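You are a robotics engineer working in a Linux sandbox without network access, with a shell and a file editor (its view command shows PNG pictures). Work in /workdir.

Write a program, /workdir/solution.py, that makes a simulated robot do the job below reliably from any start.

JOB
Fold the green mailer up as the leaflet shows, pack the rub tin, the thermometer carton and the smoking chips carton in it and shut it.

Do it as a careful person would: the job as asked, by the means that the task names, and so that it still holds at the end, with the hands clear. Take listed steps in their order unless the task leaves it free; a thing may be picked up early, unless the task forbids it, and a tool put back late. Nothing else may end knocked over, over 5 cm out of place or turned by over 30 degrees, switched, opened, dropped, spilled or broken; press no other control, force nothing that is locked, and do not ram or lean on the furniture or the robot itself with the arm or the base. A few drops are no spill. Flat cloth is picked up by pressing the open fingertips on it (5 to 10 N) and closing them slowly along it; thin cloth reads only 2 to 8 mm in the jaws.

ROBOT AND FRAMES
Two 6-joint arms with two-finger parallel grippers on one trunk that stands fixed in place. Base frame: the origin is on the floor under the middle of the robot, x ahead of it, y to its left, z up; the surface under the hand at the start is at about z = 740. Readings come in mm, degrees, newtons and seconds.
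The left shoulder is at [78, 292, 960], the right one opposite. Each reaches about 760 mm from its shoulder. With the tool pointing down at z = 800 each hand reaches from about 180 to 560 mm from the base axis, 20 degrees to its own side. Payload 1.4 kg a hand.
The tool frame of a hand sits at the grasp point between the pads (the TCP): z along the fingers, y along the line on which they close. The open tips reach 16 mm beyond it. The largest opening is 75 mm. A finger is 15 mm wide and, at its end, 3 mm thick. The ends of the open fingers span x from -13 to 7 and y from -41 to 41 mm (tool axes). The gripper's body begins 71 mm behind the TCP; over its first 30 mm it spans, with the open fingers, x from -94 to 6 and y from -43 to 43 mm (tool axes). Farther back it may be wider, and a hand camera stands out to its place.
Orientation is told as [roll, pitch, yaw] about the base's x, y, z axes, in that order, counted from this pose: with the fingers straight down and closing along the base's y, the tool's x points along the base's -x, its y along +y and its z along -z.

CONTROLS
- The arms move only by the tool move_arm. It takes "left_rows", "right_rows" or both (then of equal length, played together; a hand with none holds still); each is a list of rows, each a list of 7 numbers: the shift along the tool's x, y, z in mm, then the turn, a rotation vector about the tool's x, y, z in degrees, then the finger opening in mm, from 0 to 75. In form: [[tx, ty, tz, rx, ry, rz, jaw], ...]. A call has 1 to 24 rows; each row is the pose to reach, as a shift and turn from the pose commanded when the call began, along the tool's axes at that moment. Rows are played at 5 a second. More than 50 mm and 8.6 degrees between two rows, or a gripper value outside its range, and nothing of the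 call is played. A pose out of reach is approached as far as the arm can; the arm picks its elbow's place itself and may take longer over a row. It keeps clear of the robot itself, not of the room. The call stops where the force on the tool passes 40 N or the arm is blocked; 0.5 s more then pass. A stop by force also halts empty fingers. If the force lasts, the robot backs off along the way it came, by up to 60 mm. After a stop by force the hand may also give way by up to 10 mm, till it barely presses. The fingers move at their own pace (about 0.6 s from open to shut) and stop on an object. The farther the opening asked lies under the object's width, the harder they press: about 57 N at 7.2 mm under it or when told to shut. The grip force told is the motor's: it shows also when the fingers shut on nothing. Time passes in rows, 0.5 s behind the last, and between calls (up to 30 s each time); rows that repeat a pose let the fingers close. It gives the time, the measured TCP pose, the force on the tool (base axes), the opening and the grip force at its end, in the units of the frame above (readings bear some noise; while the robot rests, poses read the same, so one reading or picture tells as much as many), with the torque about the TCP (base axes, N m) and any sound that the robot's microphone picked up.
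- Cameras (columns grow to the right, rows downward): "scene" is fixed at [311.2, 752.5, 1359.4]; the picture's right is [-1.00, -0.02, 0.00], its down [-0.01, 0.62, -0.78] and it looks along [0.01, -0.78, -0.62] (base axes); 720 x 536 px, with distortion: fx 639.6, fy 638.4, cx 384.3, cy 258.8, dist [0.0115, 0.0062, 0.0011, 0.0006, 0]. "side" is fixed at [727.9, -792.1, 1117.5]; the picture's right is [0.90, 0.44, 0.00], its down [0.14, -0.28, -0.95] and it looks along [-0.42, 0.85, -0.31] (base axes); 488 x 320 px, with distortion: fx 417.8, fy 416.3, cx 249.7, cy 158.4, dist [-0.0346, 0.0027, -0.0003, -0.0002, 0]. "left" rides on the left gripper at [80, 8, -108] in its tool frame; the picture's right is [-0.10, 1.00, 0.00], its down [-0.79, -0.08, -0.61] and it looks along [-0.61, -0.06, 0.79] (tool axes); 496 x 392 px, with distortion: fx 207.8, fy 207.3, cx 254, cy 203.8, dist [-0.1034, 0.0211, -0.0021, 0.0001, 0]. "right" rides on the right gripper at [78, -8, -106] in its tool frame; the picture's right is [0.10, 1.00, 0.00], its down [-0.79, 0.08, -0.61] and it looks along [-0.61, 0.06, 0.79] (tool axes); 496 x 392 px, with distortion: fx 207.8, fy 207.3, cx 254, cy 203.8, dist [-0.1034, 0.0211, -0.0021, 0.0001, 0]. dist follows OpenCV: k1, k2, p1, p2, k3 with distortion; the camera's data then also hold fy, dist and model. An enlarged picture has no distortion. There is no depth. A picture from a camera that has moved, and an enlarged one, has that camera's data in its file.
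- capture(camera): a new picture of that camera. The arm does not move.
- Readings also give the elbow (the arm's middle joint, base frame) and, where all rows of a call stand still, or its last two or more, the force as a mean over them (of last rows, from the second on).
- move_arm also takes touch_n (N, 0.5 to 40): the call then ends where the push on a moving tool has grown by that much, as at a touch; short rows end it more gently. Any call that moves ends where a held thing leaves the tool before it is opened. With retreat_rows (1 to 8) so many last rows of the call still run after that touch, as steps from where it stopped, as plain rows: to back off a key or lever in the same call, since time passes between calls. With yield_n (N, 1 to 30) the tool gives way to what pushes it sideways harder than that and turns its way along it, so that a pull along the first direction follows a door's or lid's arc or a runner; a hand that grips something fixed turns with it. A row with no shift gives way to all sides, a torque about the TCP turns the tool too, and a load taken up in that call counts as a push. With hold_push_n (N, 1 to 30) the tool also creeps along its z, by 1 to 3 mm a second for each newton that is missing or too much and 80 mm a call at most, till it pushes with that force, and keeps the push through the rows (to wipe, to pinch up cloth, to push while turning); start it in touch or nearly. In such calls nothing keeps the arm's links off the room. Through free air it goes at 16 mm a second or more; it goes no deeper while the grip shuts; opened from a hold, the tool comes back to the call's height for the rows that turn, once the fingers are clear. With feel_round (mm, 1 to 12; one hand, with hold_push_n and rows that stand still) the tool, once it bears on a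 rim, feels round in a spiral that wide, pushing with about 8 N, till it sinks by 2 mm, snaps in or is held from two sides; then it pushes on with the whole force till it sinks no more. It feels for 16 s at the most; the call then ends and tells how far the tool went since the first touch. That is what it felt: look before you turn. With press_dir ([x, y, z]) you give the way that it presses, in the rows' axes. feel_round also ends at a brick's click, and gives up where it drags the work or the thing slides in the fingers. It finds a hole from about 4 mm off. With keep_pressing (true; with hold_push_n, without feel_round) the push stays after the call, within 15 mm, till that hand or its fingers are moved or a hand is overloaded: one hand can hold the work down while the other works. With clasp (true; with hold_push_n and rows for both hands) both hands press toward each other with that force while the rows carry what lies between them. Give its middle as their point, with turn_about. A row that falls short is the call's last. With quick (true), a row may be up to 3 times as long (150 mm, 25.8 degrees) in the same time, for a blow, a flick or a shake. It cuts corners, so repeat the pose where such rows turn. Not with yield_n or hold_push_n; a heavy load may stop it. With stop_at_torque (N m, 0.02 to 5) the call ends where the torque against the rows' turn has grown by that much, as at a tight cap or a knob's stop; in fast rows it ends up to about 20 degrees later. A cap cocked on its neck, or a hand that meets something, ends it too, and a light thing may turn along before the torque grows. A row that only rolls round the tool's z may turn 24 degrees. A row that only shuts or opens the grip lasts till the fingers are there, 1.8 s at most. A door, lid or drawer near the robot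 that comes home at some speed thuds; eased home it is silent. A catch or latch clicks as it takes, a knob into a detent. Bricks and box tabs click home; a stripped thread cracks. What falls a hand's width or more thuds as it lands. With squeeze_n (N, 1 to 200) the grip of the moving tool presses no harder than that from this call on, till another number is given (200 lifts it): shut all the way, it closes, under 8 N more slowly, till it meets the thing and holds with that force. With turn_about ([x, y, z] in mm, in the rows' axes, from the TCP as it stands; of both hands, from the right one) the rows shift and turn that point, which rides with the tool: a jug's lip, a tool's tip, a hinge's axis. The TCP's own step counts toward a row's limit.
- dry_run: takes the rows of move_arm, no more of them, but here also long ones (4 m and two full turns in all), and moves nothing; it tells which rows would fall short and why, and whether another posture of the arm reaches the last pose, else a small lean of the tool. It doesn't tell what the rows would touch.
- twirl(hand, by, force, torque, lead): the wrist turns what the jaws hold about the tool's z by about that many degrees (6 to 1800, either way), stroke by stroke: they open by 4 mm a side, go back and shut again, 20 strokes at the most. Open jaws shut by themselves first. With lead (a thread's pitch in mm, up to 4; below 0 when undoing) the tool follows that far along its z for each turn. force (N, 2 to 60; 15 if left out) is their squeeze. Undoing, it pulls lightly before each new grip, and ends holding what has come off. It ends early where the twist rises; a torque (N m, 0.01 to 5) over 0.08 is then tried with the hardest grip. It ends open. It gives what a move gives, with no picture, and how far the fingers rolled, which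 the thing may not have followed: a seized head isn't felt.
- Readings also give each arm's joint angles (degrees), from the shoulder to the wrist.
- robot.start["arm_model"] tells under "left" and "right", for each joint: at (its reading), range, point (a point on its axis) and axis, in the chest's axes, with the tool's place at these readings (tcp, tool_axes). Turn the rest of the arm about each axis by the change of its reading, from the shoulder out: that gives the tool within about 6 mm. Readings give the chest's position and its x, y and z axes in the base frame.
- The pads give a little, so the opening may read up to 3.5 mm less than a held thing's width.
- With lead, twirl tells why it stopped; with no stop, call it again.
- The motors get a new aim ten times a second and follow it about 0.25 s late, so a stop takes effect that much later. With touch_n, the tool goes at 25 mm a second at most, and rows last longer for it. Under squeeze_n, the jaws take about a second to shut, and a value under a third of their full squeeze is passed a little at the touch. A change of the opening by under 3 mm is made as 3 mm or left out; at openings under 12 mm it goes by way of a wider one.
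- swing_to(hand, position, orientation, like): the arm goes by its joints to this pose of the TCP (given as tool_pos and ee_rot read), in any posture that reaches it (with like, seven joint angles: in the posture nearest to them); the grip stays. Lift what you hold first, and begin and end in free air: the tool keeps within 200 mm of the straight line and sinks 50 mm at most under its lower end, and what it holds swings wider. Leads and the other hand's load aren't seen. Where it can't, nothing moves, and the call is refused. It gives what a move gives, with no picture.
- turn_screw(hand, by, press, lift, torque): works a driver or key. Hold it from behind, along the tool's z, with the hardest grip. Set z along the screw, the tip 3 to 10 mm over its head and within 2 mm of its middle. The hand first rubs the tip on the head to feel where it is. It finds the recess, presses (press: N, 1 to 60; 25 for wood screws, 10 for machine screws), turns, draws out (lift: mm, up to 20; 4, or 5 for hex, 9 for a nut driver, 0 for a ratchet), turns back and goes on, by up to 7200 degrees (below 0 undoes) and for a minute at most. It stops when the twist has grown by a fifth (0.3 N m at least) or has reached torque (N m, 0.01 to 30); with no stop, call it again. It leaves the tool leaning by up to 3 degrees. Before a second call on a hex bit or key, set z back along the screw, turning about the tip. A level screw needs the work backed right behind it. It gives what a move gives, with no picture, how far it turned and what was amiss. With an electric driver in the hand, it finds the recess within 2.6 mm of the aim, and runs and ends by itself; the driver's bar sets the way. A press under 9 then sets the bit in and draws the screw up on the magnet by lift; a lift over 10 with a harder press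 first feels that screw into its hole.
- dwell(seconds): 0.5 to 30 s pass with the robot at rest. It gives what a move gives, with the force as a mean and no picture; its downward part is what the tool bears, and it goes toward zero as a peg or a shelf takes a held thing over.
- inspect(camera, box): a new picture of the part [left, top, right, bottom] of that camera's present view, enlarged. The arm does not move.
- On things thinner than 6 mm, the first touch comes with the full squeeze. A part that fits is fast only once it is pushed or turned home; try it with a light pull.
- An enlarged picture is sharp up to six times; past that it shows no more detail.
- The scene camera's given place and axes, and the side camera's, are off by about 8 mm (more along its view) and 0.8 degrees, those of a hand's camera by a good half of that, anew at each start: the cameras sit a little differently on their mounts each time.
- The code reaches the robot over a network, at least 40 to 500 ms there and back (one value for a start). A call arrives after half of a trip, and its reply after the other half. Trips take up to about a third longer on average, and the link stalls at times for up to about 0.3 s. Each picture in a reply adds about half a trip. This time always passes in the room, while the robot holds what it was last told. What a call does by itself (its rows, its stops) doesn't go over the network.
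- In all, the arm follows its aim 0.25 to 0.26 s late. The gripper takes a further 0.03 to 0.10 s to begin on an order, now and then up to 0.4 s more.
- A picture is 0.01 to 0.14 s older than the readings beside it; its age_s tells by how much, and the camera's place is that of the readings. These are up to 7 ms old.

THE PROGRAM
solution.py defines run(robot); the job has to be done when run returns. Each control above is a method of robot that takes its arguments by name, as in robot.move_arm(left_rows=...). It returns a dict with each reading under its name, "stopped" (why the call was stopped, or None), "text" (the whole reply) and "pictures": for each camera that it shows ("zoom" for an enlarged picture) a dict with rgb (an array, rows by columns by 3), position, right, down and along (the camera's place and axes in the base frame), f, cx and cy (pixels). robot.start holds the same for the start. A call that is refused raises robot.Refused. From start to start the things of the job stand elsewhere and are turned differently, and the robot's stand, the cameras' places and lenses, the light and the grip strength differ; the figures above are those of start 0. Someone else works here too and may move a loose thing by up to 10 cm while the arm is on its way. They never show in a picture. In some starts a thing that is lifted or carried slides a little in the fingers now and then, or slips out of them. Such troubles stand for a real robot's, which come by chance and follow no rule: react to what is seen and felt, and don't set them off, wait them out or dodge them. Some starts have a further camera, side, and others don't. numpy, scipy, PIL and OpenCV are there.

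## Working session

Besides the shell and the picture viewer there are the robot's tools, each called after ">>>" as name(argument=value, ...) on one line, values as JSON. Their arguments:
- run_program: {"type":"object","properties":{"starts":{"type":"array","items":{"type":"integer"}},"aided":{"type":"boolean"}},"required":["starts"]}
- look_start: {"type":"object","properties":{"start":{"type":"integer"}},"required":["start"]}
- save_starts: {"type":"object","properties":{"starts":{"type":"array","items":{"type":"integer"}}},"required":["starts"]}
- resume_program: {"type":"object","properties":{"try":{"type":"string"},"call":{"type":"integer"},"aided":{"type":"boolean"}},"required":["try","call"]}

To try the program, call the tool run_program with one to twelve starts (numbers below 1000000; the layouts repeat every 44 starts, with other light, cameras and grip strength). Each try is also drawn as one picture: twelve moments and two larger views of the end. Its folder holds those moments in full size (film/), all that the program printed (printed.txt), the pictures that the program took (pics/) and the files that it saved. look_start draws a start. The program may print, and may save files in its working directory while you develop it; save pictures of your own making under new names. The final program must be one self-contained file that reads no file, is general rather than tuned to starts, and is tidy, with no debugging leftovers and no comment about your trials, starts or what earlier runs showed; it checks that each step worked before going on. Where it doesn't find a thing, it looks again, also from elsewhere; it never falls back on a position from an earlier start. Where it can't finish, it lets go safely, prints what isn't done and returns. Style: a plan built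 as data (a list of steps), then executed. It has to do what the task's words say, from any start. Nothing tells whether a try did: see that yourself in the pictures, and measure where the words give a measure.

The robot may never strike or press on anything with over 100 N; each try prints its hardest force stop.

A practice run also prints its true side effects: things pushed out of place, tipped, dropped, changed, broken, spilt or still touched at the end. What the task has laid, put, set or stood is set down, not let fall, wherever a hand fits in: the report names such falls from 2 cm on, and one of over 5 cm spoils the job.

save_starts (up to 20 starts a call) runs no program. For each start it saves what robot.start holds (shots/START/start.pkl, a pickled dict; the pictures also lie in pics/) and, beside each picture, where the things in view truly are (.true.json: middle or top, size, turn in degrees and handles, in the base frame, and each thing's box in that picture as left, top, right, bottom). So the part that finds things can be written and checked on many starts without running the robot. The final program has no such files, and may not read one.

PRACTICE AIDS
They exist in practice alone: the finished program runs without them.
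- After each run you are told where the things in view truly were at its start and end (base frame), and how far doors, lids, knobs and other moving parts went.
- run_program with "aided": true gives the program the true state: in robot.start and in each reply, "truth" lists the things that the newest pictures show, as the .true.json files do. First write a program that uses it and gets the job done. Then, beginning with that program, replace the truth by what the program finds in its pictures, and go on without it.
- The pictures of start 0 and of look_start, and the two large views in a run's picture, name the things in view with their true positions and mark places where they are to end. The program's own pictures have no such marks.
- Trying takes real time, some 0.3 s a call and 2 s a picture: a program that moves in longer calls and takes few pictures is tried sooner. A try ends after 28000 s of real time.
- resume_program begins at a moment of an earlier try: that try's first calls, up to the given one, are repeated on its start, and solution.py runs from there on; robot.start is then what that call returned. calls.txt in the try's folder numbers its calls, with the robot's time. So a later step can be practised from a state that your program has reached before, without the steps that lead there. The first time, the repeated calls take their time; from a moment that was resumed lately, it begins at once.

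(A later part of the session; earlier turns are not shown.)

```bash
cd /workdir && sed -n 1,400p p/f_fold.py
```

```text
# ---------------------------------------------------------------- bringing the mailer to its place

# Places for the box's middle: the best x for the arms, and the depth needed between it and the leaflet.
FLAT_PLACE, BACK_PLACE, FRONT_PLACE, WORK_PLACE = (372, 315), (378, 240), (441, 0), (430, 0)


def place_for(rig, place):
    return on_table(min(place[0], rig.free_to - place[1]), 0, -90)


def is_at(rig, goal, distance, angle):
    return all(np.less(apart(rig.box, goal), (distance, angle)))


def sliding_path(rig, goal):
    """Places of the blank from here to the goal, turning about its middle and keeping off the leaflet."""
    start, end = apply(rig.box, BLANK_MIDDLE), apply(goal, BLANK_MIDDLE)
    turn = wrapped(yaw_of(goal) - yaw_of(rig.box))
    limit = max(rig.free_to - 15, *(apply(B, BLANK_RIM)[:, 0].max() for B in (rig.box, goal)))
    count = int(max(np.linalg.norm(end - start) / 14, abs(turn) / 4)) + 1
    path = []
    for t in np.linspace(0, 1, count + 1):
        B = pose(start + t * (end - start), rot("z", yaw_of(rig.box) + t * turn)) @ pose(-BLANK_MIDDLE, np.eye(3))
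        path.append(shifted(B, [min(0, limit - apply(B, BLANK_RIM)[:, 0].max()), 0, 0]))
    return path


def sliding_tilt(hand, point):
    return np.clip((from_shoulder(hand, point)[0] - 400) / 5, 0, 35)


def sliding_axes(rig, hand, point):
    """The hand leans off the walls once they stand, and else as its reach needs."""
    if walls_begun(rig):
        return aimed(-115 * HANDS[hand], 33, -90 * HANDS[hand])
    return aimed(from_shoulder(hand, point)[1], sliding_tilt(hand, point), 0)


def walls_begun(rig):
    return max(rig.angles.get("front", 0), rig.angles.get("back", 0)) > 5


def choose_stroke(rig, path):
    """The two points of the blank that the hands can take farthest along the path, and how far that is."""
    if walls_begun(rig):
        spots = np.array([(-210, 0, 5.0), (210, 0, 5.0)])
    else:
        outline = BLANK.astype(np.float32)
        spots = np.array([(x, y, 5.0) for x in np.arange(-210.0, 211, 35) for y in np.arange(-90.0, 270, 30)
                          if cv2.pointPolygonTest(outline, (x, y), True) > 27])
    places = np.array([apply(B, spots) for B in path[:17]])
    fine = {hand: np.array([[p[0] > 285 + 1.3 * sliding_tilt(hand, p) and from_shoulder(hand, p)[0] < 585
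                             and s * p[1] > -110 for p in points] for points in places])
            for hand, s in HANDS.items()}
    gap = places[:, :, None, 1] - places[:, None, :, 1]
    steps = np.cumprod(fine["left"][:, :, None] & fine["right"][:, None] & (gap > 150), 0).sum(0)
    off_middle = np.linalg.norm((spots[:, None] + spots) / 2 - BLANK_MIDDLE, axis=2)
    merit = 100 * steps + np.minimum(gap[0], 260) / 4 - off_middle / 4
    left, right = np.unravel_index(merit.argmax(), merit.shape)
    return {"left": places[:steps[left, right], left], "right": places[:steps[left, right], right]}


def carried_along(before, after):
    """The motion on the table that takes a pair of points to another."""
    (x0, y0, _), (x1, y1, _) = before[1] - before[0], after[1] - after[0]
    R = rot("z", np.degrees(np.arctan2(y1, x1) - np.arctan2(y0, x0)))
    return pose((np.mean(after, 0) - R @ np.mean(before, 0)) * [1, 1, 0], R)


def slide(rig, place):
    """Slides and turns the blank under a fingertip of each hand to its place for the next fold."""
    goal = place_for(rig, place)
    for _ in range(16):
        rig.look(*HANDS, "scene", slack=(15, 5), **{name: 3 for name in ("front", "back") if name in rig.angles})
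        if is_at(rig, goal, 11, 3.5):
            return
        path = sliding_path(rig, goal)
        tracks = choose_stroke(rig, path)
        if len(tracks["left"]) < 2:
            raise Trouble("the hands do not reach the blank")
        ways = {hand: [rig.from_base(placed(point, sliding_axes(rig, hand, point))) for point in track]
                for hand, track in tracks.items()}
        rig.move(**{hand: way[0].moved(0, 0, 110) for hand, way in ways.items()}, jaw=0, squeeze_n=20)
        ends = drag(rig, 7.5, **ways)
        lift(rig, *HANDS, up=110)
        rig.move(**rig.goal, jaw=75, hold=3)
        rig.box = carried_along([tracks[hand][0] for hand in HANDS], [ends[hand] for hand in HANDS]) @ rig.box
    raise Trouble("the blank does not slide to its place")


# ---------------------------------------------------------------- the front and the back wall

ACROSS_FLAP = np.array([[0, 0, -1.0], [-1, 0, 0], [0, 1, 0]])  # fingers in a panel's plane, from its right


def on_flap(angles, flap, x, y, slant, back_off=0.0):
    """The fingers on both faces of a flap, reaching in from the right at a slant."""
    F = frames(angles)[flap]
    R = F[:3, :3] @ rot("z", slant) @ ACROSS_FLAP
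    return placed(apply(F, [x, y, 1.5]) - back_off * R[:, 2], R)


@dataclass
class Handle:
    """The light flap by which a flat wall is taken off the table, and how the right hand works on it."""
    flap: str
    crease: float  # X of its crease
    edge: tuple  # the middle of its outer edge
    lean: float  # of the hand that pinches it up
    roll: float
    slant: float  # of the hand that grips it


HANDLES = {"back": Handle("right_wing", 82, (144.2, 182), lean=30, roll=30, slant=-8),
           "front": Handle("right_front_ear", 90, (137.5, -82), lean=18, roll=25, slant=-29)}


def hold_flat(rig):
    """The left hand holds the blank's left side down with both fingertips."""
    press(rig, 26, left=placed([-215, 0, 5], leaning(33, 0, 0), HEEL).opened(66))


def let_flat_go(rig):
    lift(rig, "left")
    park(rig, "left")


def follow_hold(rig, hand_before, box_before):
    """The blank goes where the soft arm that holds it gives way to."""
    hand = rig.tool("left")
    R = rot("z", 1.15 * rotvec(hand[:3, :3] @ hand_before[:3, :3].T)[2])
    x, y, _ = apply(hand, HEEL) + R @ (box_before[:3, 3] - apply(hand_before, HEEL))
    rig.box = pose([x, y, TABLE], R @ box_before[:3, :3])


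def pinch_up(rig, handle):
    """Bends a flat flap up: one fingertip presses beside its crease, the other bears on its edge, and the hand rolls."""
    outer, inner = np.array([6.5, -37.5, 16]), np.array([6.5, 39, 16])

    def axes(roll):
        return rot("y", -roll) @ leaning(0, handle.lean, 90) @ rot("z", 4)

    def over(height):
        return placed([*handle.edge, height], axes(-5), outer).moved(3, 0, 0)

    def rolled(roll, newtons, outer_share=0.0, inward=0.0):
        return replace(placed([*foot, 5], axes(roll), inner), force=np.array([-inward, 0, -newtons]),
                       at=inner + outer_share * (outer - inner))

    def slope(way):
        return np.degrees(np.arcsin(way.T[2, :3] @ (outer - inner) / 76.5))

    rig.go("right", [over(70), over(14)], jaw=75, hold=3)
    rig.look("right", pivot=outer, slack=(10, 3))
    rig.exactly("right", over(8), axes=(1, 1, 0))
    rig.go("right", over(0).pressing(2), step=4, hold=1)
    rig.go("right", replace(over(0).moved(-3, 0, 0), force=np.array([-4.5, 0, -2])), step=4, hold=2)
    foot = apply(rig.now("right").T, inner)[:2]
    rig.go("right", [rolled(-3, newtons, 0.5, 2) for newtons in (4, 12)], step=4, hold=1)
    level = slope(rig.now("right")) - slope(rolled(0, 0))
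    rig.go("right", rolled(level, 25, 0.11), step=10, hold=2)
    rig.go("right", rig.goal["right"], jaw=handle.edge[0] - handle.crease - 12, squeeze_n=6, hold=3)
    rig.go("right", [rolled(level + roll, 24) for roll in np.linspace(3, handle.roll, 6)], hold=1)
    #D trace(rig, "pinched", "right")
    rig.go("right", rolled(level + handle.roll, 6), jaw=75, hold=1)
    rig.go("right", rolled(level + handle.roll - 4, 0).moved(10, 0, 25), step=15)


def lift_wall(rig, wall):
    """Slides a finger under the wall's bent flap, grips the flap and swings the wall up by it."""
    handle = HANDLES[wall]

    def at(angle, back_off=0.0):
        return on_flap({wall: angle, handle.flap: 30}, handle.flap, handle.crease + 24, handle.edge[1],
                       handle.slant, back_off)

    low = at(0).moved(0, 0, 6)  # the lower of the parted fingers skims the table
    rig.go("right", [low.moved(65, 0, 80), low.moved(55, 0, 12)], jaw=36, hold=3)
    rig.look("right", slack=(8, 3), **{handle.flap: 4})
    rig.exactly("right", low.moved(50, 0, 2))
    rig.go("right", [low.moved(30, 0, 0), low.moved(-8, 0, 0), at(0).moved(-4, 0, 0).opened(22)], step=10, hold=1)
    #D trace(rig, "under", "right")
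    rig.go("right", at(0), jaw=0, squeeze_n=30, hold=4)
    #D trace(rig, "gripped", "right")
    rig.go("right", [replace(at(angle), force=on_panel({wall: angle}, wall, 0, 0)[1])
                     for angle in np.linspace(0, 56, 11)[1:]], hold=2)
    #D trace(rig, "lifted", "right")
    rig.go("right", [at(angle) for angle in np.linspace(56, 20, 6)[1:]])
    rig.go("right", at(20), jaw=36, hold=2)
    rig.go("right", [at(20, 45), at(20, 45).moved(25, 0, 60)])
    rig.angles.update({wall: 16, handle.flap: 12})


def start_wall(rig, wall):
    """Gives a flat wall its first bend, so that a finger can get behind it. The left hand stays on the blank."""
    handle = HANDLES[wall]
    park(rig, *HANDS)
    if rig.angles.get(wall, 0) < 8:
        rig.look(*HANDS, back=3, lid=2)
    hold_flat(rig)
    for _ in range(7):
        rig.look("right", "scene", guesses=({}, {wall: 0}, {wall: 25}), lid=3, **{"back": 3, wall: 8, handle.flap: 8})
        if rig.angles[wall] > 8:
            return
        if rig.angles[handle.flap] < 6:
            pinch_up(rig, handle)
            rig.angles[handle.flap] = 6
        else:
            lift_wall(rig, wall)
        park(rig, "right")
    raise Trouble(f"the {wall} wall does not come off the table")


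def behind_lid(angle, radius=195, x=52):
    """The shut fingers, reaching in from the right, behind the back wall and lid at this angle."""
    heading, tilt, spin = keyed(angle, [(13, 155, 60, 75), (70, 162, 60, 90), (90, 165, 60, 110),
                                        (130, 171, 45, 150), (170, 178, 30, 178)])
    c, s = cs(angle)
    R = aimed(heading, tilt, spin)
    gap = 6 + 22 * max(0, -R[:, 2] @ [0, -s, c]) / abs(R[0, 2])
    return placed([x, 51.5 + radius * c + gap * s, max(7, 1.5 + radius * s - gap * c)], R)


def lid_elevation(rig):
    """The angle about the back crease at which the lid's flap is, sag included."""
    _, y, z = on_panel(rig.angles, "tuck", 0, 246.5)[0]
    return np.degrees(np.arctan2(z, y - 51.5))


def look_behind_lid(rig):
    elevation = lid_elevation(rig)
    rig.go("right", [placed([190, 110, 80 + elevation], aimed(160, 60, 75)),
                     behind_lid(max(10, elevation - 5), x=150)], jaw=0, squeeze_n=20, hold=3)
    back = rig.angles["back"]
    rig.look("right", "scene", guesses=({}, {"back": back - 8}, {"back": back + 8}), back=6, lid=3, tuck=2)


def swing_lid(rig, top):
    """Swings the back wall up by a finger behind the lid's flap."""
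    before = rig.tool("left"), rig.box
    start = max(2.5, lid_elevation(rig) - 10)
    rig.go("right", [behind_lid(start + 3.5, x=105), behind_lid(start, x=100), behind_lid(start, x=60)], step=12)
    angles = np.arange(top, start + 4, -7)[::-1]
    for part in np.array_split(angles, len(angles) // 7 + 1):
        rig.go("right", [behind_lid(a, x=np.interp(a, [10, 40], [60, 48])) for a in part], step=20, hold=1)
        follow_hold(rig, *before)
    #D trace(rig, "swung", "right")


def start_back_wall(rig):
    """Bends the back wall half way up, which takes the lid well off the table."""
    start_wall(rig, "back")
    look_behind_lid(rig)
    swing_lid(rig, 120)
    rig.go("right", [behind_lid(a, x=48) for a in range(110, 45, -10)] + [behind_lid(48, x=175)], step=25)
    park(rig, "right")
    rig.look("right", "scene", guesses=({"back": 52}, {"back": 35}, {}), back=10, lid=4, tuck=2, right_wing=5)
    if rig.angles["back"] < 35:
        raise Trouble("the back wall fell back")
    let_flat_go(rig)


def start_front_wall(rig):
    start_wall(rig, "front")
    let_flat_go(rig)


def bear_down(rig, s, effort):
    """Overbends the back (s = 1) or front wall (s = -1) under the finger, since the crease springs back.

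    The effort is the angle to go to; what it has over 170 degrees is made up by holding on for longer.
    """
    start = rig.now("right")
    origin = apply(start.T, HEEL)
    radius = np.hypot(s * origin[1] - 51.5, origin[2] - 1.5)
    for force in np.arange(4, 27, 1.5):
        _, y, z = apply(rig.now("right").T, HEEL)
        angle = np.degrees(np.arctan2(max(0, z - 1.5), s * y - 51.5))
        if angle > min(effort, 173) - 1.5:
            break
        along, across = cs(min(158, angle + 4, effort - 4))
        push = np.array([0, -0.7 * s * across, along])
        point = [origin[0], s * (51.5 + radius * along), 1.5 + radius * across]
        rig.go("right", replace(placed(point, start.T[:3, :3], HEEL), force=force * push / np.linalg.norm(push)),
               step=8, hold=1)
    rig.wait(np.clip(1.5 * (effort - angle), 1, 30))
    #D trace(rig, f"bear {effort:.0f} a={angle:.0f} f={force}", "right")
    rig.go("right", rig.now("right"), step=10)


def set_wall(rig, wall, overbend, upright):
    """Overbends a wall, a little more each time, until it stands by itself at the angle upright."""
    park(rig, *HANDS)
    rig.look(*HANDS, "scene", guesses=({}, {wall: 55}, {wall: 80}), front=5, back=5, lid=3)
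    if rig.angles[wall] > upright - 3:
        return
    hold_flat(rig)
    ears = {f"{side}_{wall}_ear": 10 for side in HANDS}
    guesses = [{wall: angle, **dict.fromkeys(ears, bend)}
               for angle, bend in ((80, -10), (90, -25), (100, -45), (55, 0))]
    effort = 155
    for _ in range(6):
        overbend(rig, effort)
        park(rig, "right")
        rig.look("right", "scene", guesses=guesses, lid=4, **{"front": 3, "back": 3, wall: 8}, **ears)
        if rig.angles[wall] > upright - 3:
            break
        effort += min(20, (upright - rig.angles[wall]) / 0.6)
    let_flat_go(rig)
    if rig.angles[wall] < upright - 8:
        raise Trouble(f"the {wall} wall does not stay up")


def overbend_back(rig, effort):
    look_behind_lid(rig)
    swing_lid(rig, 130)
    rig.go("right", [behind_lid(128, 160, 48), behind_lid(130, 125, 45), behind_lid(135, 80, 40)], step=15, hold=1)
    bear_down(rig, 1, effort)
    rig.go("right", [behind_lid(a, 90, 45) for a in (140, 125, 110)]
           + [behind_lid(100, 150), behind_lid(90), behind_lid(75), behind_lid(75, x=175)], step=25)


def before_front(angle, push=0.0):
    """The fingers against the front wall's edge, and from 65 degrees on against its face."""
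    c, s = cs(angle)
    outward, normal = np.array([0, -c, s]), np.array([0, s, c])
    over = 15 * np.clip((angle - 65) / 15, 0, 1)
    way = placed(np.array([-10, -51.5, 1.5]) + (71.5 - over) * outward - 1.5 * normal,
                 leaning(-28, np.interp(angle, [10, 90], [22, 15]), 180), np.array([3, -3.8, 2 + over]))
    return replace(way, force=push * normal - np.interp(angle, [30, 70], [1.5, 0]) * outward)


def overbend_front(rig, effort):
    def apart_from_wall():
        return before_front(np.clip(rig.angles["front"], 17, 60)).pressing(0).moved(0, -16, -2)

    rig.go("right", [apart_from_wall().moved(40, -10, 90), apart_from_wall().moved(0, 0, 20)],
           jaw=0, squeeze_n=20, hold=3)
    rig.look("right", front=2, back=3)
    rig.exactly("right", apart_from_wall())
    start = rig.angles["front"]
    rig.go("right", [before_front(a, np.clip(0.5 + 0.1 * (a - start), 0, 3.4))
                     for a in np.arange(130, np.clip(start, 15, 60), -6)[::-1]], step=10, hold=1)
    bear_down(rig, -1, effort)
    rig.go("right", [before_front(a).pressing(0) for a in np.linspace(135, 70, 6)], step=15)
    rig.go("right", placed([60, -85, 120], leaning(-28, 15, 180), HEEL))


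# ---------------------------------------------------------------- the ears and the side walls

def grip(rig, hand, way, approach, squeeze):
    """Comes in with the fingers apart and shuts them on the card. Ways are the right hand's."""
    rig.as_right(hand, [way.moved(*approach), way], jaw=40, hold=1)
    rig.as_right(hand, way, jaw=0, squeeze_n=squeeze, hold=3)


def on_front_wall(angle):
    point = on_panel({"front": angle}, "front", 50, -98, 1.5)[0]
    return placed(point, leaning(-30, max(0, 90 - angle), 180))


def clamp_front(rig, hand, newtons):
    """Grips the front wall upright, brings the box to the working place by it, and holds it down."""
    grip(rig, hand, on_front_wall(rig.angles["front"]), (0, 0, 60), 25)
    upright = on_front_wall(90)
    rig.as_right(hand, upright, step=6)
    rig.angles["front"] = 90
    if not is_at(rig, place_for(rig, WORK_PLACE), 8, 2.5):
        rig.box = place_for(rig, WORK_PLACE)
        rig.as_right(hand, upright, step=10, turn=3, hold=2)
    rig.as_right(hand, upright.pressing(newtons), step=6, hold=1)


def unclamp(rig, hand):
    here = rig.now(hand)
    rig.go(hand, [rig.goal[hand].pressing(0)], step=8)
    rig.go(hand, rig.goal[hand], jaw=30, hold=2)
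    rig.go(hand, rig.goal[hand].moved(*(-45 * here.T[:3, 2] + 35 * UP)))
    park(rig, hand)


def centre_box(rig):
    """Brings the box back to the working place if it has wandered off."""
    if not is_at(rig, place_for(rig, WORK_PLACE), 18, 5):
        clamp_front(rig, "right", 0)
        unclamp(rig, "right")
        rig.look(*HANDS, front=3, back=3, lid=3)


def against_ear(wall, wall_angle, angle, push=0.0, gap=0.0, radius=38):
    """The shut fingers low on the outer face of a right ear."""
    if wall == "back":
        y, downward = 78, push * np.interp(angle, [30, 90], [0, 0.3])
        R = aimed(*keyed(angle, [(0, 178, 58, 100), (70, 165, 57, 80), (170, 130, 56, 48)]))
    else:
        y, downward = -69.5, 0
        R = aimed(*keyed(angle, [(0, 120, 32, 18), (70, 150, 26, 18), (170, 200, 20, 18)]))
    ear = f"right_{wall}_ear"
    point, normal = on_panel({wall: wall_angle, ear: angle}, ear, 90 + radius, y)
    facing = np.tanh(3 * normal @ R)
```

```bash
cd /workdir && sed -n 400,600p p/f_fold.py; cat loc2.py; cat tmp17.py; cat build.py; cat ed.py
```

```text
    facing = np.tanh(3 * normal @ R)
    way = placed(point - gap * normal, R, np.array([0.5 + 6 * facing[0], 3.3 * facing[1], 17.5]))
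    return replace(way, force=push * normal - downward * UP)


def push_ear(rig, hand, wall):
    """Pushes an ear round nearly flat onto its wall; it springs back to a right angle."""
    ear, wall_angle = f"{hand}_{wall}_ear", rig.angles[wall]
    start = rig.angles[ear] - (0 if rig.angles[ear] < 10 else 10)

    def at(angle, **options):
        pushed_back = np.interp(angle, [60, 120, 170], [0, 9, 13]) * (wall == "back")
        return against_ear(wall, np.interp(angle, [0, 60], [wall_angle, 88]) - pushed_back, angle, **options)

    if wall == "back":
        before = [placed([200, 20, 90], aimed(165, 45, 85)), at(min(start, 0), gap=18, radius=80).moved(0, 0, 10)]
        after = placed([160, 5, 40], aimed(165, 55, 80))
    else:
        before = [placed([170, -50, 100], aimed(150, 25, 30)), at(min(start, 0), gap=18).moved(0, 0, 55)]
        after = at(62, gap=3).moved(0, 0, 70)
    rig.as_right(hand, before + [at(min(start, 0), gap=18)], jaw=0, squeeze_n=20, hold=1)
    rig.as_right(hand, [at(a, push=np.interp(a, [100, 150], [2.3, 3]) * (a >= start))
                        for a in np.arange(168, min(start, 0) - 5, -10)[::-1]], step=10, hold=2)
    #D trace(rig, "ear", hand)
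    rig.as_right(hand, [at(a) for a in np.linspace(168, 70, 7)], step=15)
    rig.as_right(hand, after)
    rig.angles[ear] = 86


def fold_ears(rig, hand):
    """Folds in both ears of one side while the other hand holds the front wall."""
    holder = OTHER[hand]
    park(rig, *HANDS)
    rig.look(*HANDS, front=4, back=4, lid=3)
    clamp_front(rig, holder, 18)
    ears = {wall: f"{hand}_{wall}_ear" for wall in ("back", "front")}
    guesses = [{ear: angle for ear in ears.values()} for angle in (-10, -35)] + [{}]
    for _ in range(4):
        rig.look(hand, guesses=guesses, back=5, lid=3, **{ear: 10 for ear in ears.values()})
        open_ears = [wall for wall, ear in ears.items() if rig.angles[ear] < 68]
        if not open_ears:
            unclamp(rig, holder)
            return
        guesses = [{}] + [{ears[wall]: rig.angles[ears[wall]]} for wall in open_ears]
        for wall in open_ears:
            push_ear(rig, hand, wall)
        park(rig, hand)
    raise Trouble(f"the {hand} ears do not stay in")


def straighten_back(rig):
    """Where work on its ears has left the back wall leaning out, a finger behind the lid brings it upright."""
    park(rig, *HANDS)
    for top in (106, 112, 118, None):
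        rig.look(*HANDS, "scene", guesses=({}, {"back": 80}, {"back": 68}), front=3, back=6, lid=3)
        if rig.angles["back"] > (86 if top else 82):
            return
        if top is None:
            raise Trouble("the back wall does not stay upright")
        clamp_front(rig, "left", 16)
        start = lid_elevation(rig) - 10
        rig.go("right", [behind_lid(start, x=170), behind_lid(start, x=55)], jaw=0, squeeze_n=20)
        rig.go("right", [behind_lid(angle) for angle in np.linspace(start, top, 7)], step=20, hold=5)
        #D trace(rig, "nudged", "right")
        rig.go("right", [behind_lid(95), behind_lid(80), behind_lid(80, x=175)], step=25)
        park(rig, "right")
        unclamp(rig, "left")
        rig.angles["back"] = 90


# stage: outer wall's angle, inner wall's bend, place of the finger on it, the hand's two leans, opening
ROLL = [(0, 5, 4, 49, 60, 0, 0), (1, 16, 12, 49, 58, 0, 0), (2, 35, 15, 49, 52, 6, 0),
        (3, 60, 15, 48, 42, 15, 0), (4, 86, 17, 48, 32, 25, 40), (5, 90, 52, 48, 24, 32, 72),
        (6, 90, 92, 49, 16, 32, 0), (7, 90, 120, 51, 7, 32, 0), (8, 90, 145, 53, 0, 32, 0),
        (9, 90, 165, 55, -5, 32, 0), (10, 90, 180, 57, -7, 32, 0)]


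def rolling(stage):
    """The leading finger carries the inner wall up and over; the trailing one then backs the outer wall."""
    outer, bend, radius, tilt, lean, jaw = keyed(stage, ROLL)

    def direction(angle):
        return np.array([cs(angle)[0], 0, cs(angle)[1]])

    along, normal = direction(outer + bend), direction(outer + bend + 90)
    point = np.array([93.2, -5, 1.5]) + 71.1 * direction(outer) + 7 * direction(outer + bend / 3) + radius * along
    point -= normal * (1.5 + (69.3 - radius) * np.tan(np.radians(max(0, 90 - tilt - outer - bend))))
    if stage > 5:
        span = 94.7 + np.interp(stage, [5, 6, 7], [30, 4, -2]) - point[0]
        c, s = cs(tilt)
        jaw = min(72, span / c if tilt > 0 else span * c - (72 - point[2]) * s)
    R = rot("y", tilt) @ leaning(0, lean, 90)
    at = np.array([np.interp(stage, [1, 4], [0.5, 5]), jaw / 2 + 1.7 + 1.7 * np.tanh(3 * normal @ R[:, 1]), 17.5])
    if stage <= 6:
        force = np.interp(stage, [3, 5], [1.6, 2.5]) * normal + np.interp(stage, [2, 3, 5, 6], [-1.5, 0, 0, 1]) * along
    else:
        force = np.array([np.interp(stage, [6, 8], [-1, 0]), 0, -3.5])
    return replace(placed(point, R, at), force=force, jaw=jaw)


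def get_under_side(rig, hand):
    """The holding hand tips the box, so that this hand's fingers can slide under the flat side."""
    holder = OTHER[hand]
    edge = np.array([-93.0 * HANDS[holder], 0, 0])
    level = replace(rig.now(holder), T=rig.goal[holder].T)

    def tipped(angle):
        return replace(level, T=turned(rot("y", -angle * HANDS[holder]), edge) @ level.T)

    def flat_hand(x, z):
        return placed([x, 0, z], rot("z", -10) @ leaning(-60, 0, 90))

    rig.go(holder, [level, tipped(4.5), tipped(9)], step=8)
    rig.as_right(hand, [flat_hand(275, 90), flat_hand(265, 12)], jaw=0, squeeze_n=40, hold=1)
    #D trace(rig, "tipped", hand)
    rig.as_right(hand, flat_hand(220, 9), step=15, hold=1)
    held = replace(level, at=apply(inv(level.T), edge + [0, -50, 0]))
    rig.go(holder, [tipped(4.5), level, held.pressing(14)], step=8, hold=1)


def take_curled_side(rig, hand, outer, bend):
    """Takes a side that has sprung back between the fingers and stands it up. Gives the stage of the roll."""
    stage = np.interp(bend, [key[2] for key in ROLL[6:]], [key[0] for key in ROLL[6:]])
    way = rolling(stage).pressing(0)

    def at(angle):
        return replace(way, T=turned(rot("y", 90 - angle), np.array([93.2, 0, 1.5])) @ way.T)

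    wide = at(outer).opened(min(75, way.jaw + 24))
    rig.as_right(hand, [wide.moved(*(-60 * wide.T[:3, 2])), wide], step=20, hold=1)
    rig.as_right(hand, [at(angle) for angle in np.linspace(outer, 90, 6)], step=10, hold=1)
    return stage


def seat_tab(rig, hand):
    """Squeezes the rolled side flat and presses it down, harder each time, till its tab has clicked home."""
    here = replace(rig.now(hand), at=rig.goal[hand].at)
    for squeeze, push in ((8, 12), (14, 20), (20, 25)):
        rig.go(hand, here, jaw=0, squeeze_n=squeeze, hold=5)
        rig.go(hand, here.pressing(push), step=5, hold=2)
        #D trace(rig, f"seat {push}", hand)
        if rig.clicks > rig.clicks_before[hand]:
            break
    rig.go(hand, here, step=8)
    rig.go(hand, here, jaw=40, hold=2)
    rig.go(hand, here.moved(0, -30, 90))


def roll_side(rig, hand):
    """Raises a side's outer wall and rolls its inner wall over the ears, till the tab sits in its slot."""
    holder = OTHER[hand]
    outer, ridge, inner = creases = [f"{hand}_{part}" for part in ("outer", "ridge", "inner")]
    shapes = [dict(zip(creases, angles))
              for angles in ((90, 82, 98), (0, 0, 0), (45, 10, 10), (35, 50, 60), (55, 40, 70))]
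    if hand in rig.clicks_before:
        park(rig, *HANDS)
        rig.look(*HANDS, "scene", guesses=[{**shape, "back": back} for shape in shapes for back in (90, 72)],
                 front=4, back=6, lid=3, **dict.fromkeys(creases, 10))
    if rig.clicks == rig.clicks_before.setdefault(hand, rig.clicks):
        straighten_back(rig)
        clamp_front(rig, holder, 14)
        rig.look(hand, slack=(6, 3), front=2, back=2, **dict.fromkeys(creases, 3))
        stage = 0
        if rig.angles[ridge] + rig.angles[inner] > 60:
            stage = take_curled_side(rig, hand, rig.angles[outer], rig.angles[ridge] + rig.angles[inner])
        else:
            get_under_side(rig, hand)
        for part in np.array_split(np.linspace(stage, 10, 31)[1:], 3):
            rig.as_right(hand, [rolling(stage) for stage in part], step=14, hold=1)
            #D trace(rig, f"roll {part[-1]:.0f}", hand)
        seat_tab(rig, hand)
        park(rig, hand)
        unclamp(rig, holder)
    if rig.clicks == rig.clicks_before[hand]:
        raise Trouble(f"the {hand} side did not lock")
    rig.angles.update(shapes[0])


# local replica run of the real program: loc2.py "x=430,y=0,yaw=-90,free=800,fw=..."|SNAP first last [seed=N] [key=val sim params] ; snapshots loc/sK.pkl
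import sys,time,re,glob; from sim import *
import sim as simmod
def setup(start,seed=None,quiet=False,extra=None,**P):
    os.chdir('/workdir/loc'); G={'__name__':'__main__'}
    src=re.sub(r'(?m)^( *)#D ?',r'\1',''.join(open(f).read() for f in sorted(glob.glob('/workdir/p/[a-h]_*.py'))))+open('/workdir/p/z_dev.py').read()+(open('/workdir/'+extra).read() if extra else '')
    open('/tmp/prog.py','w').write(src); exec(compile(src,'/tmp/prog.py','exec'),G); Rig,SHORT=G['Rig'],G['SHORT']; rig=Rig.__new__(Rig); sim=Sim(**P); rng=np.random.default_rng(seed); noise=seed is not None
    if '=' in start:
        A=eval('dict('+start+')'); B=G['on_table'](A.pop('x',430),A.pop('y',0),A.pop('yaw',-90)); free=A.pop('free',800); items=A.pop('items',{})
        cmd={h:G['placed']([330,230*SG[h],990],G['aimed'](0,0,0)).T for h in SG}; jaw={h:75. for h in SG}; sim.place(B,A,cmd,jaw,{n:v for n,v in zip(ITEMS,items)}); sim.run(1.); sim.touched()
        rig.__dict__.update(sag={h:np.zeros(6) for h in SG},drift={h:np.zeros(3) for h in SG},fixed={'scene':0},command=dict(cmd),jaw=jaw,goal={},box=B,angles={n:np.ravel(A[s])[0] for n,s in SHORT.items() if s in A},things={},packed=[],carried=None,free_from=360,free_to=free,clicks=0,clicks_before={})
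        for n,v in zip(ITEMS,items): rig.things[n]=G['on_table'](*v)
    else:
        st,b=pickle.load(open(f'/workdir/loc/{start}.pkl','rb')); sim.load(b); rig.__dict__.update(st); rig.goal={h:G['Way'](**w) for h,w in st['goal'].items()}
    sim.start=rig.reply=sim.reply(); rig.robot=G['Spy'](sim); sim.lines=[]
    MUTE=r'[LR](tip|mid).\|(fw|base|.iw|.ow|l|tf|bw|.[fb]e|.lw|.wt|rub|thermometer|smoking)$|[fb]e\|.(ow|wt|iw)|base\||thermometer\|sm|smoking\|[rt]|rub\|smok|[bf]w\|.[iow][wt]|.[io]w\|.[ilow][wt]|^l\|.lw|fw\|tf'
    def log(*a):
        l=re.sub(r'\[ +','[',re.sub(r'(?<=\S)  +',' ',' '.join(map(str,a)))); c=sim.touched(MUTE); l+=(' <'+c+'>' if c else ''); sim.lines.append(l)
        if not quiet and (not l.startswith('  look') or c): print(l[:220])
    def look(s,*cams,pivot=None,slack=None,guesses=None,**free):
        B=sim.body('base'); s.box=G['on_table'](*(B[:2,3]+noise*rng.normal(size=2)*1.2),np.degrees(np.arctan2(B[1,0],B[0,0]))+noise*rng.normal()*.5); A=sim.angles()
        s.angles={**s.angles,**{n:A[SHORT[n]]+noise*rng.normal()*1.5 for n in free}}; s.reply=sim.reply()
    def begin(rig,step):
        k=G['PLAN'].index(step); st={n:v for n,v in rig.__dict__.items() if n not in('robot','reply','goal')}; st['goal']={h:dict(w.__dict__) for h,w in rig.goal.items()}
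        if seed is None: pickle.dump((st,sim.dump()),open(f'/workdir/loc/s{k}.pkl','wb'))
        log(f'## {k} {step.name} t={sim.d.time:.0f}',G['tell']())
    def item(n): T=sim.body(n); return T@pose([0,0,-8],np.eye(3))
    def overlook(rig,names): G['raise_hands'](rig,*SG); rig.things.update({n:item(n) for n in names})
    G.update(as_held=lambda rig,n,g: g,log=log,begin=begin,sim=sim,overlook=overlook,look_at_thing=lambda rig,hand,n,floor=740: item(n)); Rig.look=look
    return sim,G,rig
def play(sim,G,rig,first,last):
    for step in G['PLAN'][first:last+1]:
        step.tries=1
        if G['carry_out'](rig,step) is not None: return False
    if last+1<len(G['PLAN']): G['begin'](rig,G['PLAN'][last+1])
    G['log']('END',G['tell'](every=True)); return True
if __name__=='__main__':
    sim,G,rig=setup(sys.argv[1],**{a.split('=')[0]:eval(a.split('=',1)[1]) for a in sys.argv[4:]}); t=time.time()
    play(sim,G,rig,int(sys.argv[2]),int(sys.argv[3])); print('real',round(time.time()-t),'sim',round(sim.d.time))
    if sim.film: sim.sheet()
exec(open('tmp12.py').read().split('for wall,flap')[0])
for bx,by,turn in ((430,0,0),(460,0,0),(430,0,-12),(430,-40,0),(450,-30,0),(440,-60,0),(430,-60,10)):
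  box=on_table(bx,by,-90+turn)
  for slant in (12,24):
    print(bx,by,turn,slant,[room('left',box,for_hand('left',on_flap({'back':88,'lid':l,'tuck':f},'tuck',48,262.2,slant).moved(b,0,0))).split('/')[0] for f,l,b in ((0,0,55),(0,0,0),(40,-2,0),(82,-5,0),(100,-5,0),(110,-5,0),(55,0,55))])
#!/usr/bin/env python3
# build.py final | dev [until=N] [from=RUNDIR:STEP] [extra.py]   (prints the call number to resume from)
import sys,re,glob,base64,py_compile
a=sys.argv[1:]; s=''.join(open(f).read() for f in sorted(glob.glob('/workdir/p/[a-h]_*.py')))
if a[0]=='final': s=re.sub(r'(?m)^ *#D.*\n','',s)
else:
    s=re.sub(r'(?m)^( *)#D ?',r'\1',s)+open('/workdir/p/z_dev.py').read()
    for x in a[1:]:
        if x.startswith('until='): s+=f'UNTIL={x[6:]}\n'
        elif x.startswith('from='):
            d,k=x[5:].split(':'); d=glob.glob(f'/workdir/runs/{d}')[0]; s+=f"STATE={base64.b64encode(open(f'{d}/step{k}.pkl','rb').read())!r}\n"
            t=float(re.search(rf'(?m)^## {k} .* t=([\d.]+)',open(d+'/log.txt').read())[1])
            print('resume',d.split('/')[-1],'call',[l.split()[0] for l in open(d+'/calls.txt') if len(l.split())>1 and re.match(r'[\d.]+$',l.split()[1]) and abs(float(l.split()[1])-t)<.051])
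        else: s+=open(x).read()
open('/workdir/solution.py','w').write(s); py_compile.compile('/workdir/solution.py',doraise=True); print(len(s.split('\n')),'lines')
# exec(open('/workdir/ed.py').read()) ; edit(f); sub(a,b); rep(a,b,new); save()
def edit(f):
    global s,F; F='/workdir/'+f; s=open(F).read()
def save(): open(F,'w').write(s)
def rep(a,b,new):
    global s
    i=s.index(a); j=s.index(b,i) if b else len(s); s=s[:i]+new+s[j:]
def sub(a,b):
    global s
    assert a in s,a; s=s.replace(a,b)
```

```bash
cd /workdir && cat tmp12.py | head -20; cat penv.py; cat rv.py; cat p/e_setup.py | sed -n 40,95p
```

```text
exec(open('penv.py').read())
def room(hand,box,way):
    T=box@way.T; q=inverse(hand,T)
    if q is None: return 'far'
    q=q-USUAL_SAG; r=np.minimum(q-LIMITS[:,0],LIMITS[:,1]-q)
    P=[(x,y,z) for x in(-95,6) for y in(-43,43) for z in(-71,-101)]+[(x,y,-108) for x in (65,100) for y in(-26,12)]
    B=apply(T,P)
    return f'{r.min():.0f}J{r.argmin()+1}/z{B[:,2].min()-740:.0f}/x{B[:,0].min():.0f}'
for wall,flap,X,Y,xs in (('back','right_wing',121,180,(290,376)),('front','right_front_ear',129,-86,(430,))):
 for slant in (-25,0,25):
  for bx in xs:
    box=on_table(bx,0,-90)
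    print(wall,slant,bx,[room('right',box,on_flap({wall:a,flap:f},flap,X,Y,slant)) for a,f in ((0,30),(15,28),(35,15),(55,0),(75,-15),(95,-15))])
print(on_flap({'right_wing':0},'right_wing',120,180,25).T[:3,:3])
import glob,re,json,time,pickle,sys
def source(dev=True,files=None):
    s=''.join(open(f).read() for f in sorted(glob.glob('/workdir/p/[a-h]_*.py')))
    return re.sub(r'(?m)^(\s*)#D ?',r'\1',s) if dev else re.sub(r'(?m)^ *#D.*\n','',s)
exec(compile(source(False),'prog','exec'))
np.set_printoptions(precision=1,suppress=True,linewidth=200)
from util import loadpic,truth
# offline views from a real run: rigof(dir,step), viewof(rig,dir,'319_right'), draw(view,box,angles,move)
from penv import *
class R0: pass
def rigof(d,step):
    r=R0(); r.__dict__.update(pickle.load(open(f'{d}/step{step}.pkl','rb'))); r.m0=pickle.load(open(f'{d}/step0.pkl','rb'))['mount']; return r
def viewof(r,d,name):
    p=loadpic(f'{d}/pics/{name}'); cam=name.split('_')[1]
    if cam not in HANDS: return View(p,r.fixed[cam],r.fixed_slack[cam],r.box[:3,3],False)
    T=forward(cam,inverse(cam,told_pose(p)@inv(r.m0[cam]))+r.sag[cam]); return View(p,T@r.mount[cam],(2.5,.8),apply(T,TIP),True)
def draw(v,box,angles,move=np.eye(4),k=2):
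    im=cv2.resize(v.rgb,None,fx=k,fy=k,interpolation=cv2.INTER_CUBIC); T=inv(box)@move@v.T
    index,points,pixels,out,w=silhouette(v,T,frames(angles)); e,f=v.nearest_edge(pixels,out,4)
    for p,ok in zip(pixels,f&(np.abs(e)<1.3)): cv2.circle(im,tuple(np.int32(np.round((p+.5)*k-.5))),1,(0,0,255) if ok else (255,0,0),-1)
    return im
    def unpack(x):
        arms = dict(zip(HANDS, x[3:].reshape(2, 12)))
        return (rig.box @ twist([x[0], x[1], 0, 0, 0, x[2]]), {h: USUAL_SAG + arms[h][:6] for h in HANDS},
                {h: rig.mount[h] @ twist(arms[h][6:]) for h in HANDS})

    def errors(x):
        box, sag, mount = unpack(x)
        out = [x[:3] / [6, 6, 0.8], x[3:] / np.tile([0.7, 1, 1.5, 2, 1.5, 2, 4, 4, 8, 0.45, 0.45, 0.45], 2)]
        out += [(views[h][0].project(tips, mount[h]) - tip_pixels[h]).ravel() / 0.4 for h in HANDS]
        for hand, q, camera in sightings:
            E = inv(forward(hand, q + sag[hand]) @ mount[hand]) @ box @ camera
            E = mount[hand] @ E @ inv(mount[hand])
            out += [E[:3, 3] / 0.9, rotvec(E[:3, :3]) / 0.3]
        return np.concatenate(out)

    fit = least_squares(errors, np.zeros(27), loss="soft_l1")
    #D log("  cal", len(sightings), fit.x, "rms", round(np.std(fit.fun), 2), round(np.abs(fit.fun).max(), 1))
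    if np.median(np.abs(fit.fun)) > 1.5:
        raise Trouble("the pictures of the blank do not agree")
    rig.box, rig.sag, rig.mount = unpack(fit.x)
    raise_hands(rig, *HANDS)
    for camera in rig.fixed:
        view = rig.view(camera)
        fit = fit_mailer([view], rig.box, {}, {}, (0.3, 0.1))
        #D seen(rig, camera, [view], fit, {})
        if fit.matched > 300:
            rig.fixed[camera], rig.fixed_slack[camera] = fit.camera_moves[0] @ view.T, (4, 0.7)


def overlook(rig, names):
    """Finds these things on the table, and returns the views taken for it."""
    views, best = [], {}
    for tilt in (0, 28, -12):
        raise_hands(rig, *HANDS, tilt=tilt)
        for view in [rig.view(camera) for camera in (*HANDS, *(rig.fixed if tilt <= 0 else ()))]:
            views.append(view)
            for name in names:
                found = find_thing(view, THINGS[name])
                if found and (name not in best or found[0] < best[name][0]):
                    best[name] = found
        if len(best) == len(names) and (tilt or rig.free_to):
            rig.things.update({name: found[1] for name, found in best.items()})
            #D seen_things(rig, names)
            return views
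    raise Trouble("not found: " + ", ".join(name for name in names if name not in best))


def survey(rig):
    """Finds the things, and the part of the table that is clear of the leaflet's stand."""
    distances = [leaflet_distance(view, rig.box) for view in overlook(rig, list(THINGS))]
    distances = [distance - 35 for distance in distances if distance is not None]
    rig.free_to = max(np.median(distances) if len(distances) > 2 else 0, apply(rig.box, BLANK_RIM)[:, 0].max() + 10)
    rig.free_from = np.clip(apply(rig.box, BLANK_RIM)[:, 0].min() + 100, 270, 360)
    #D log("  leaflet", ints(distances), rig.free_to)
```

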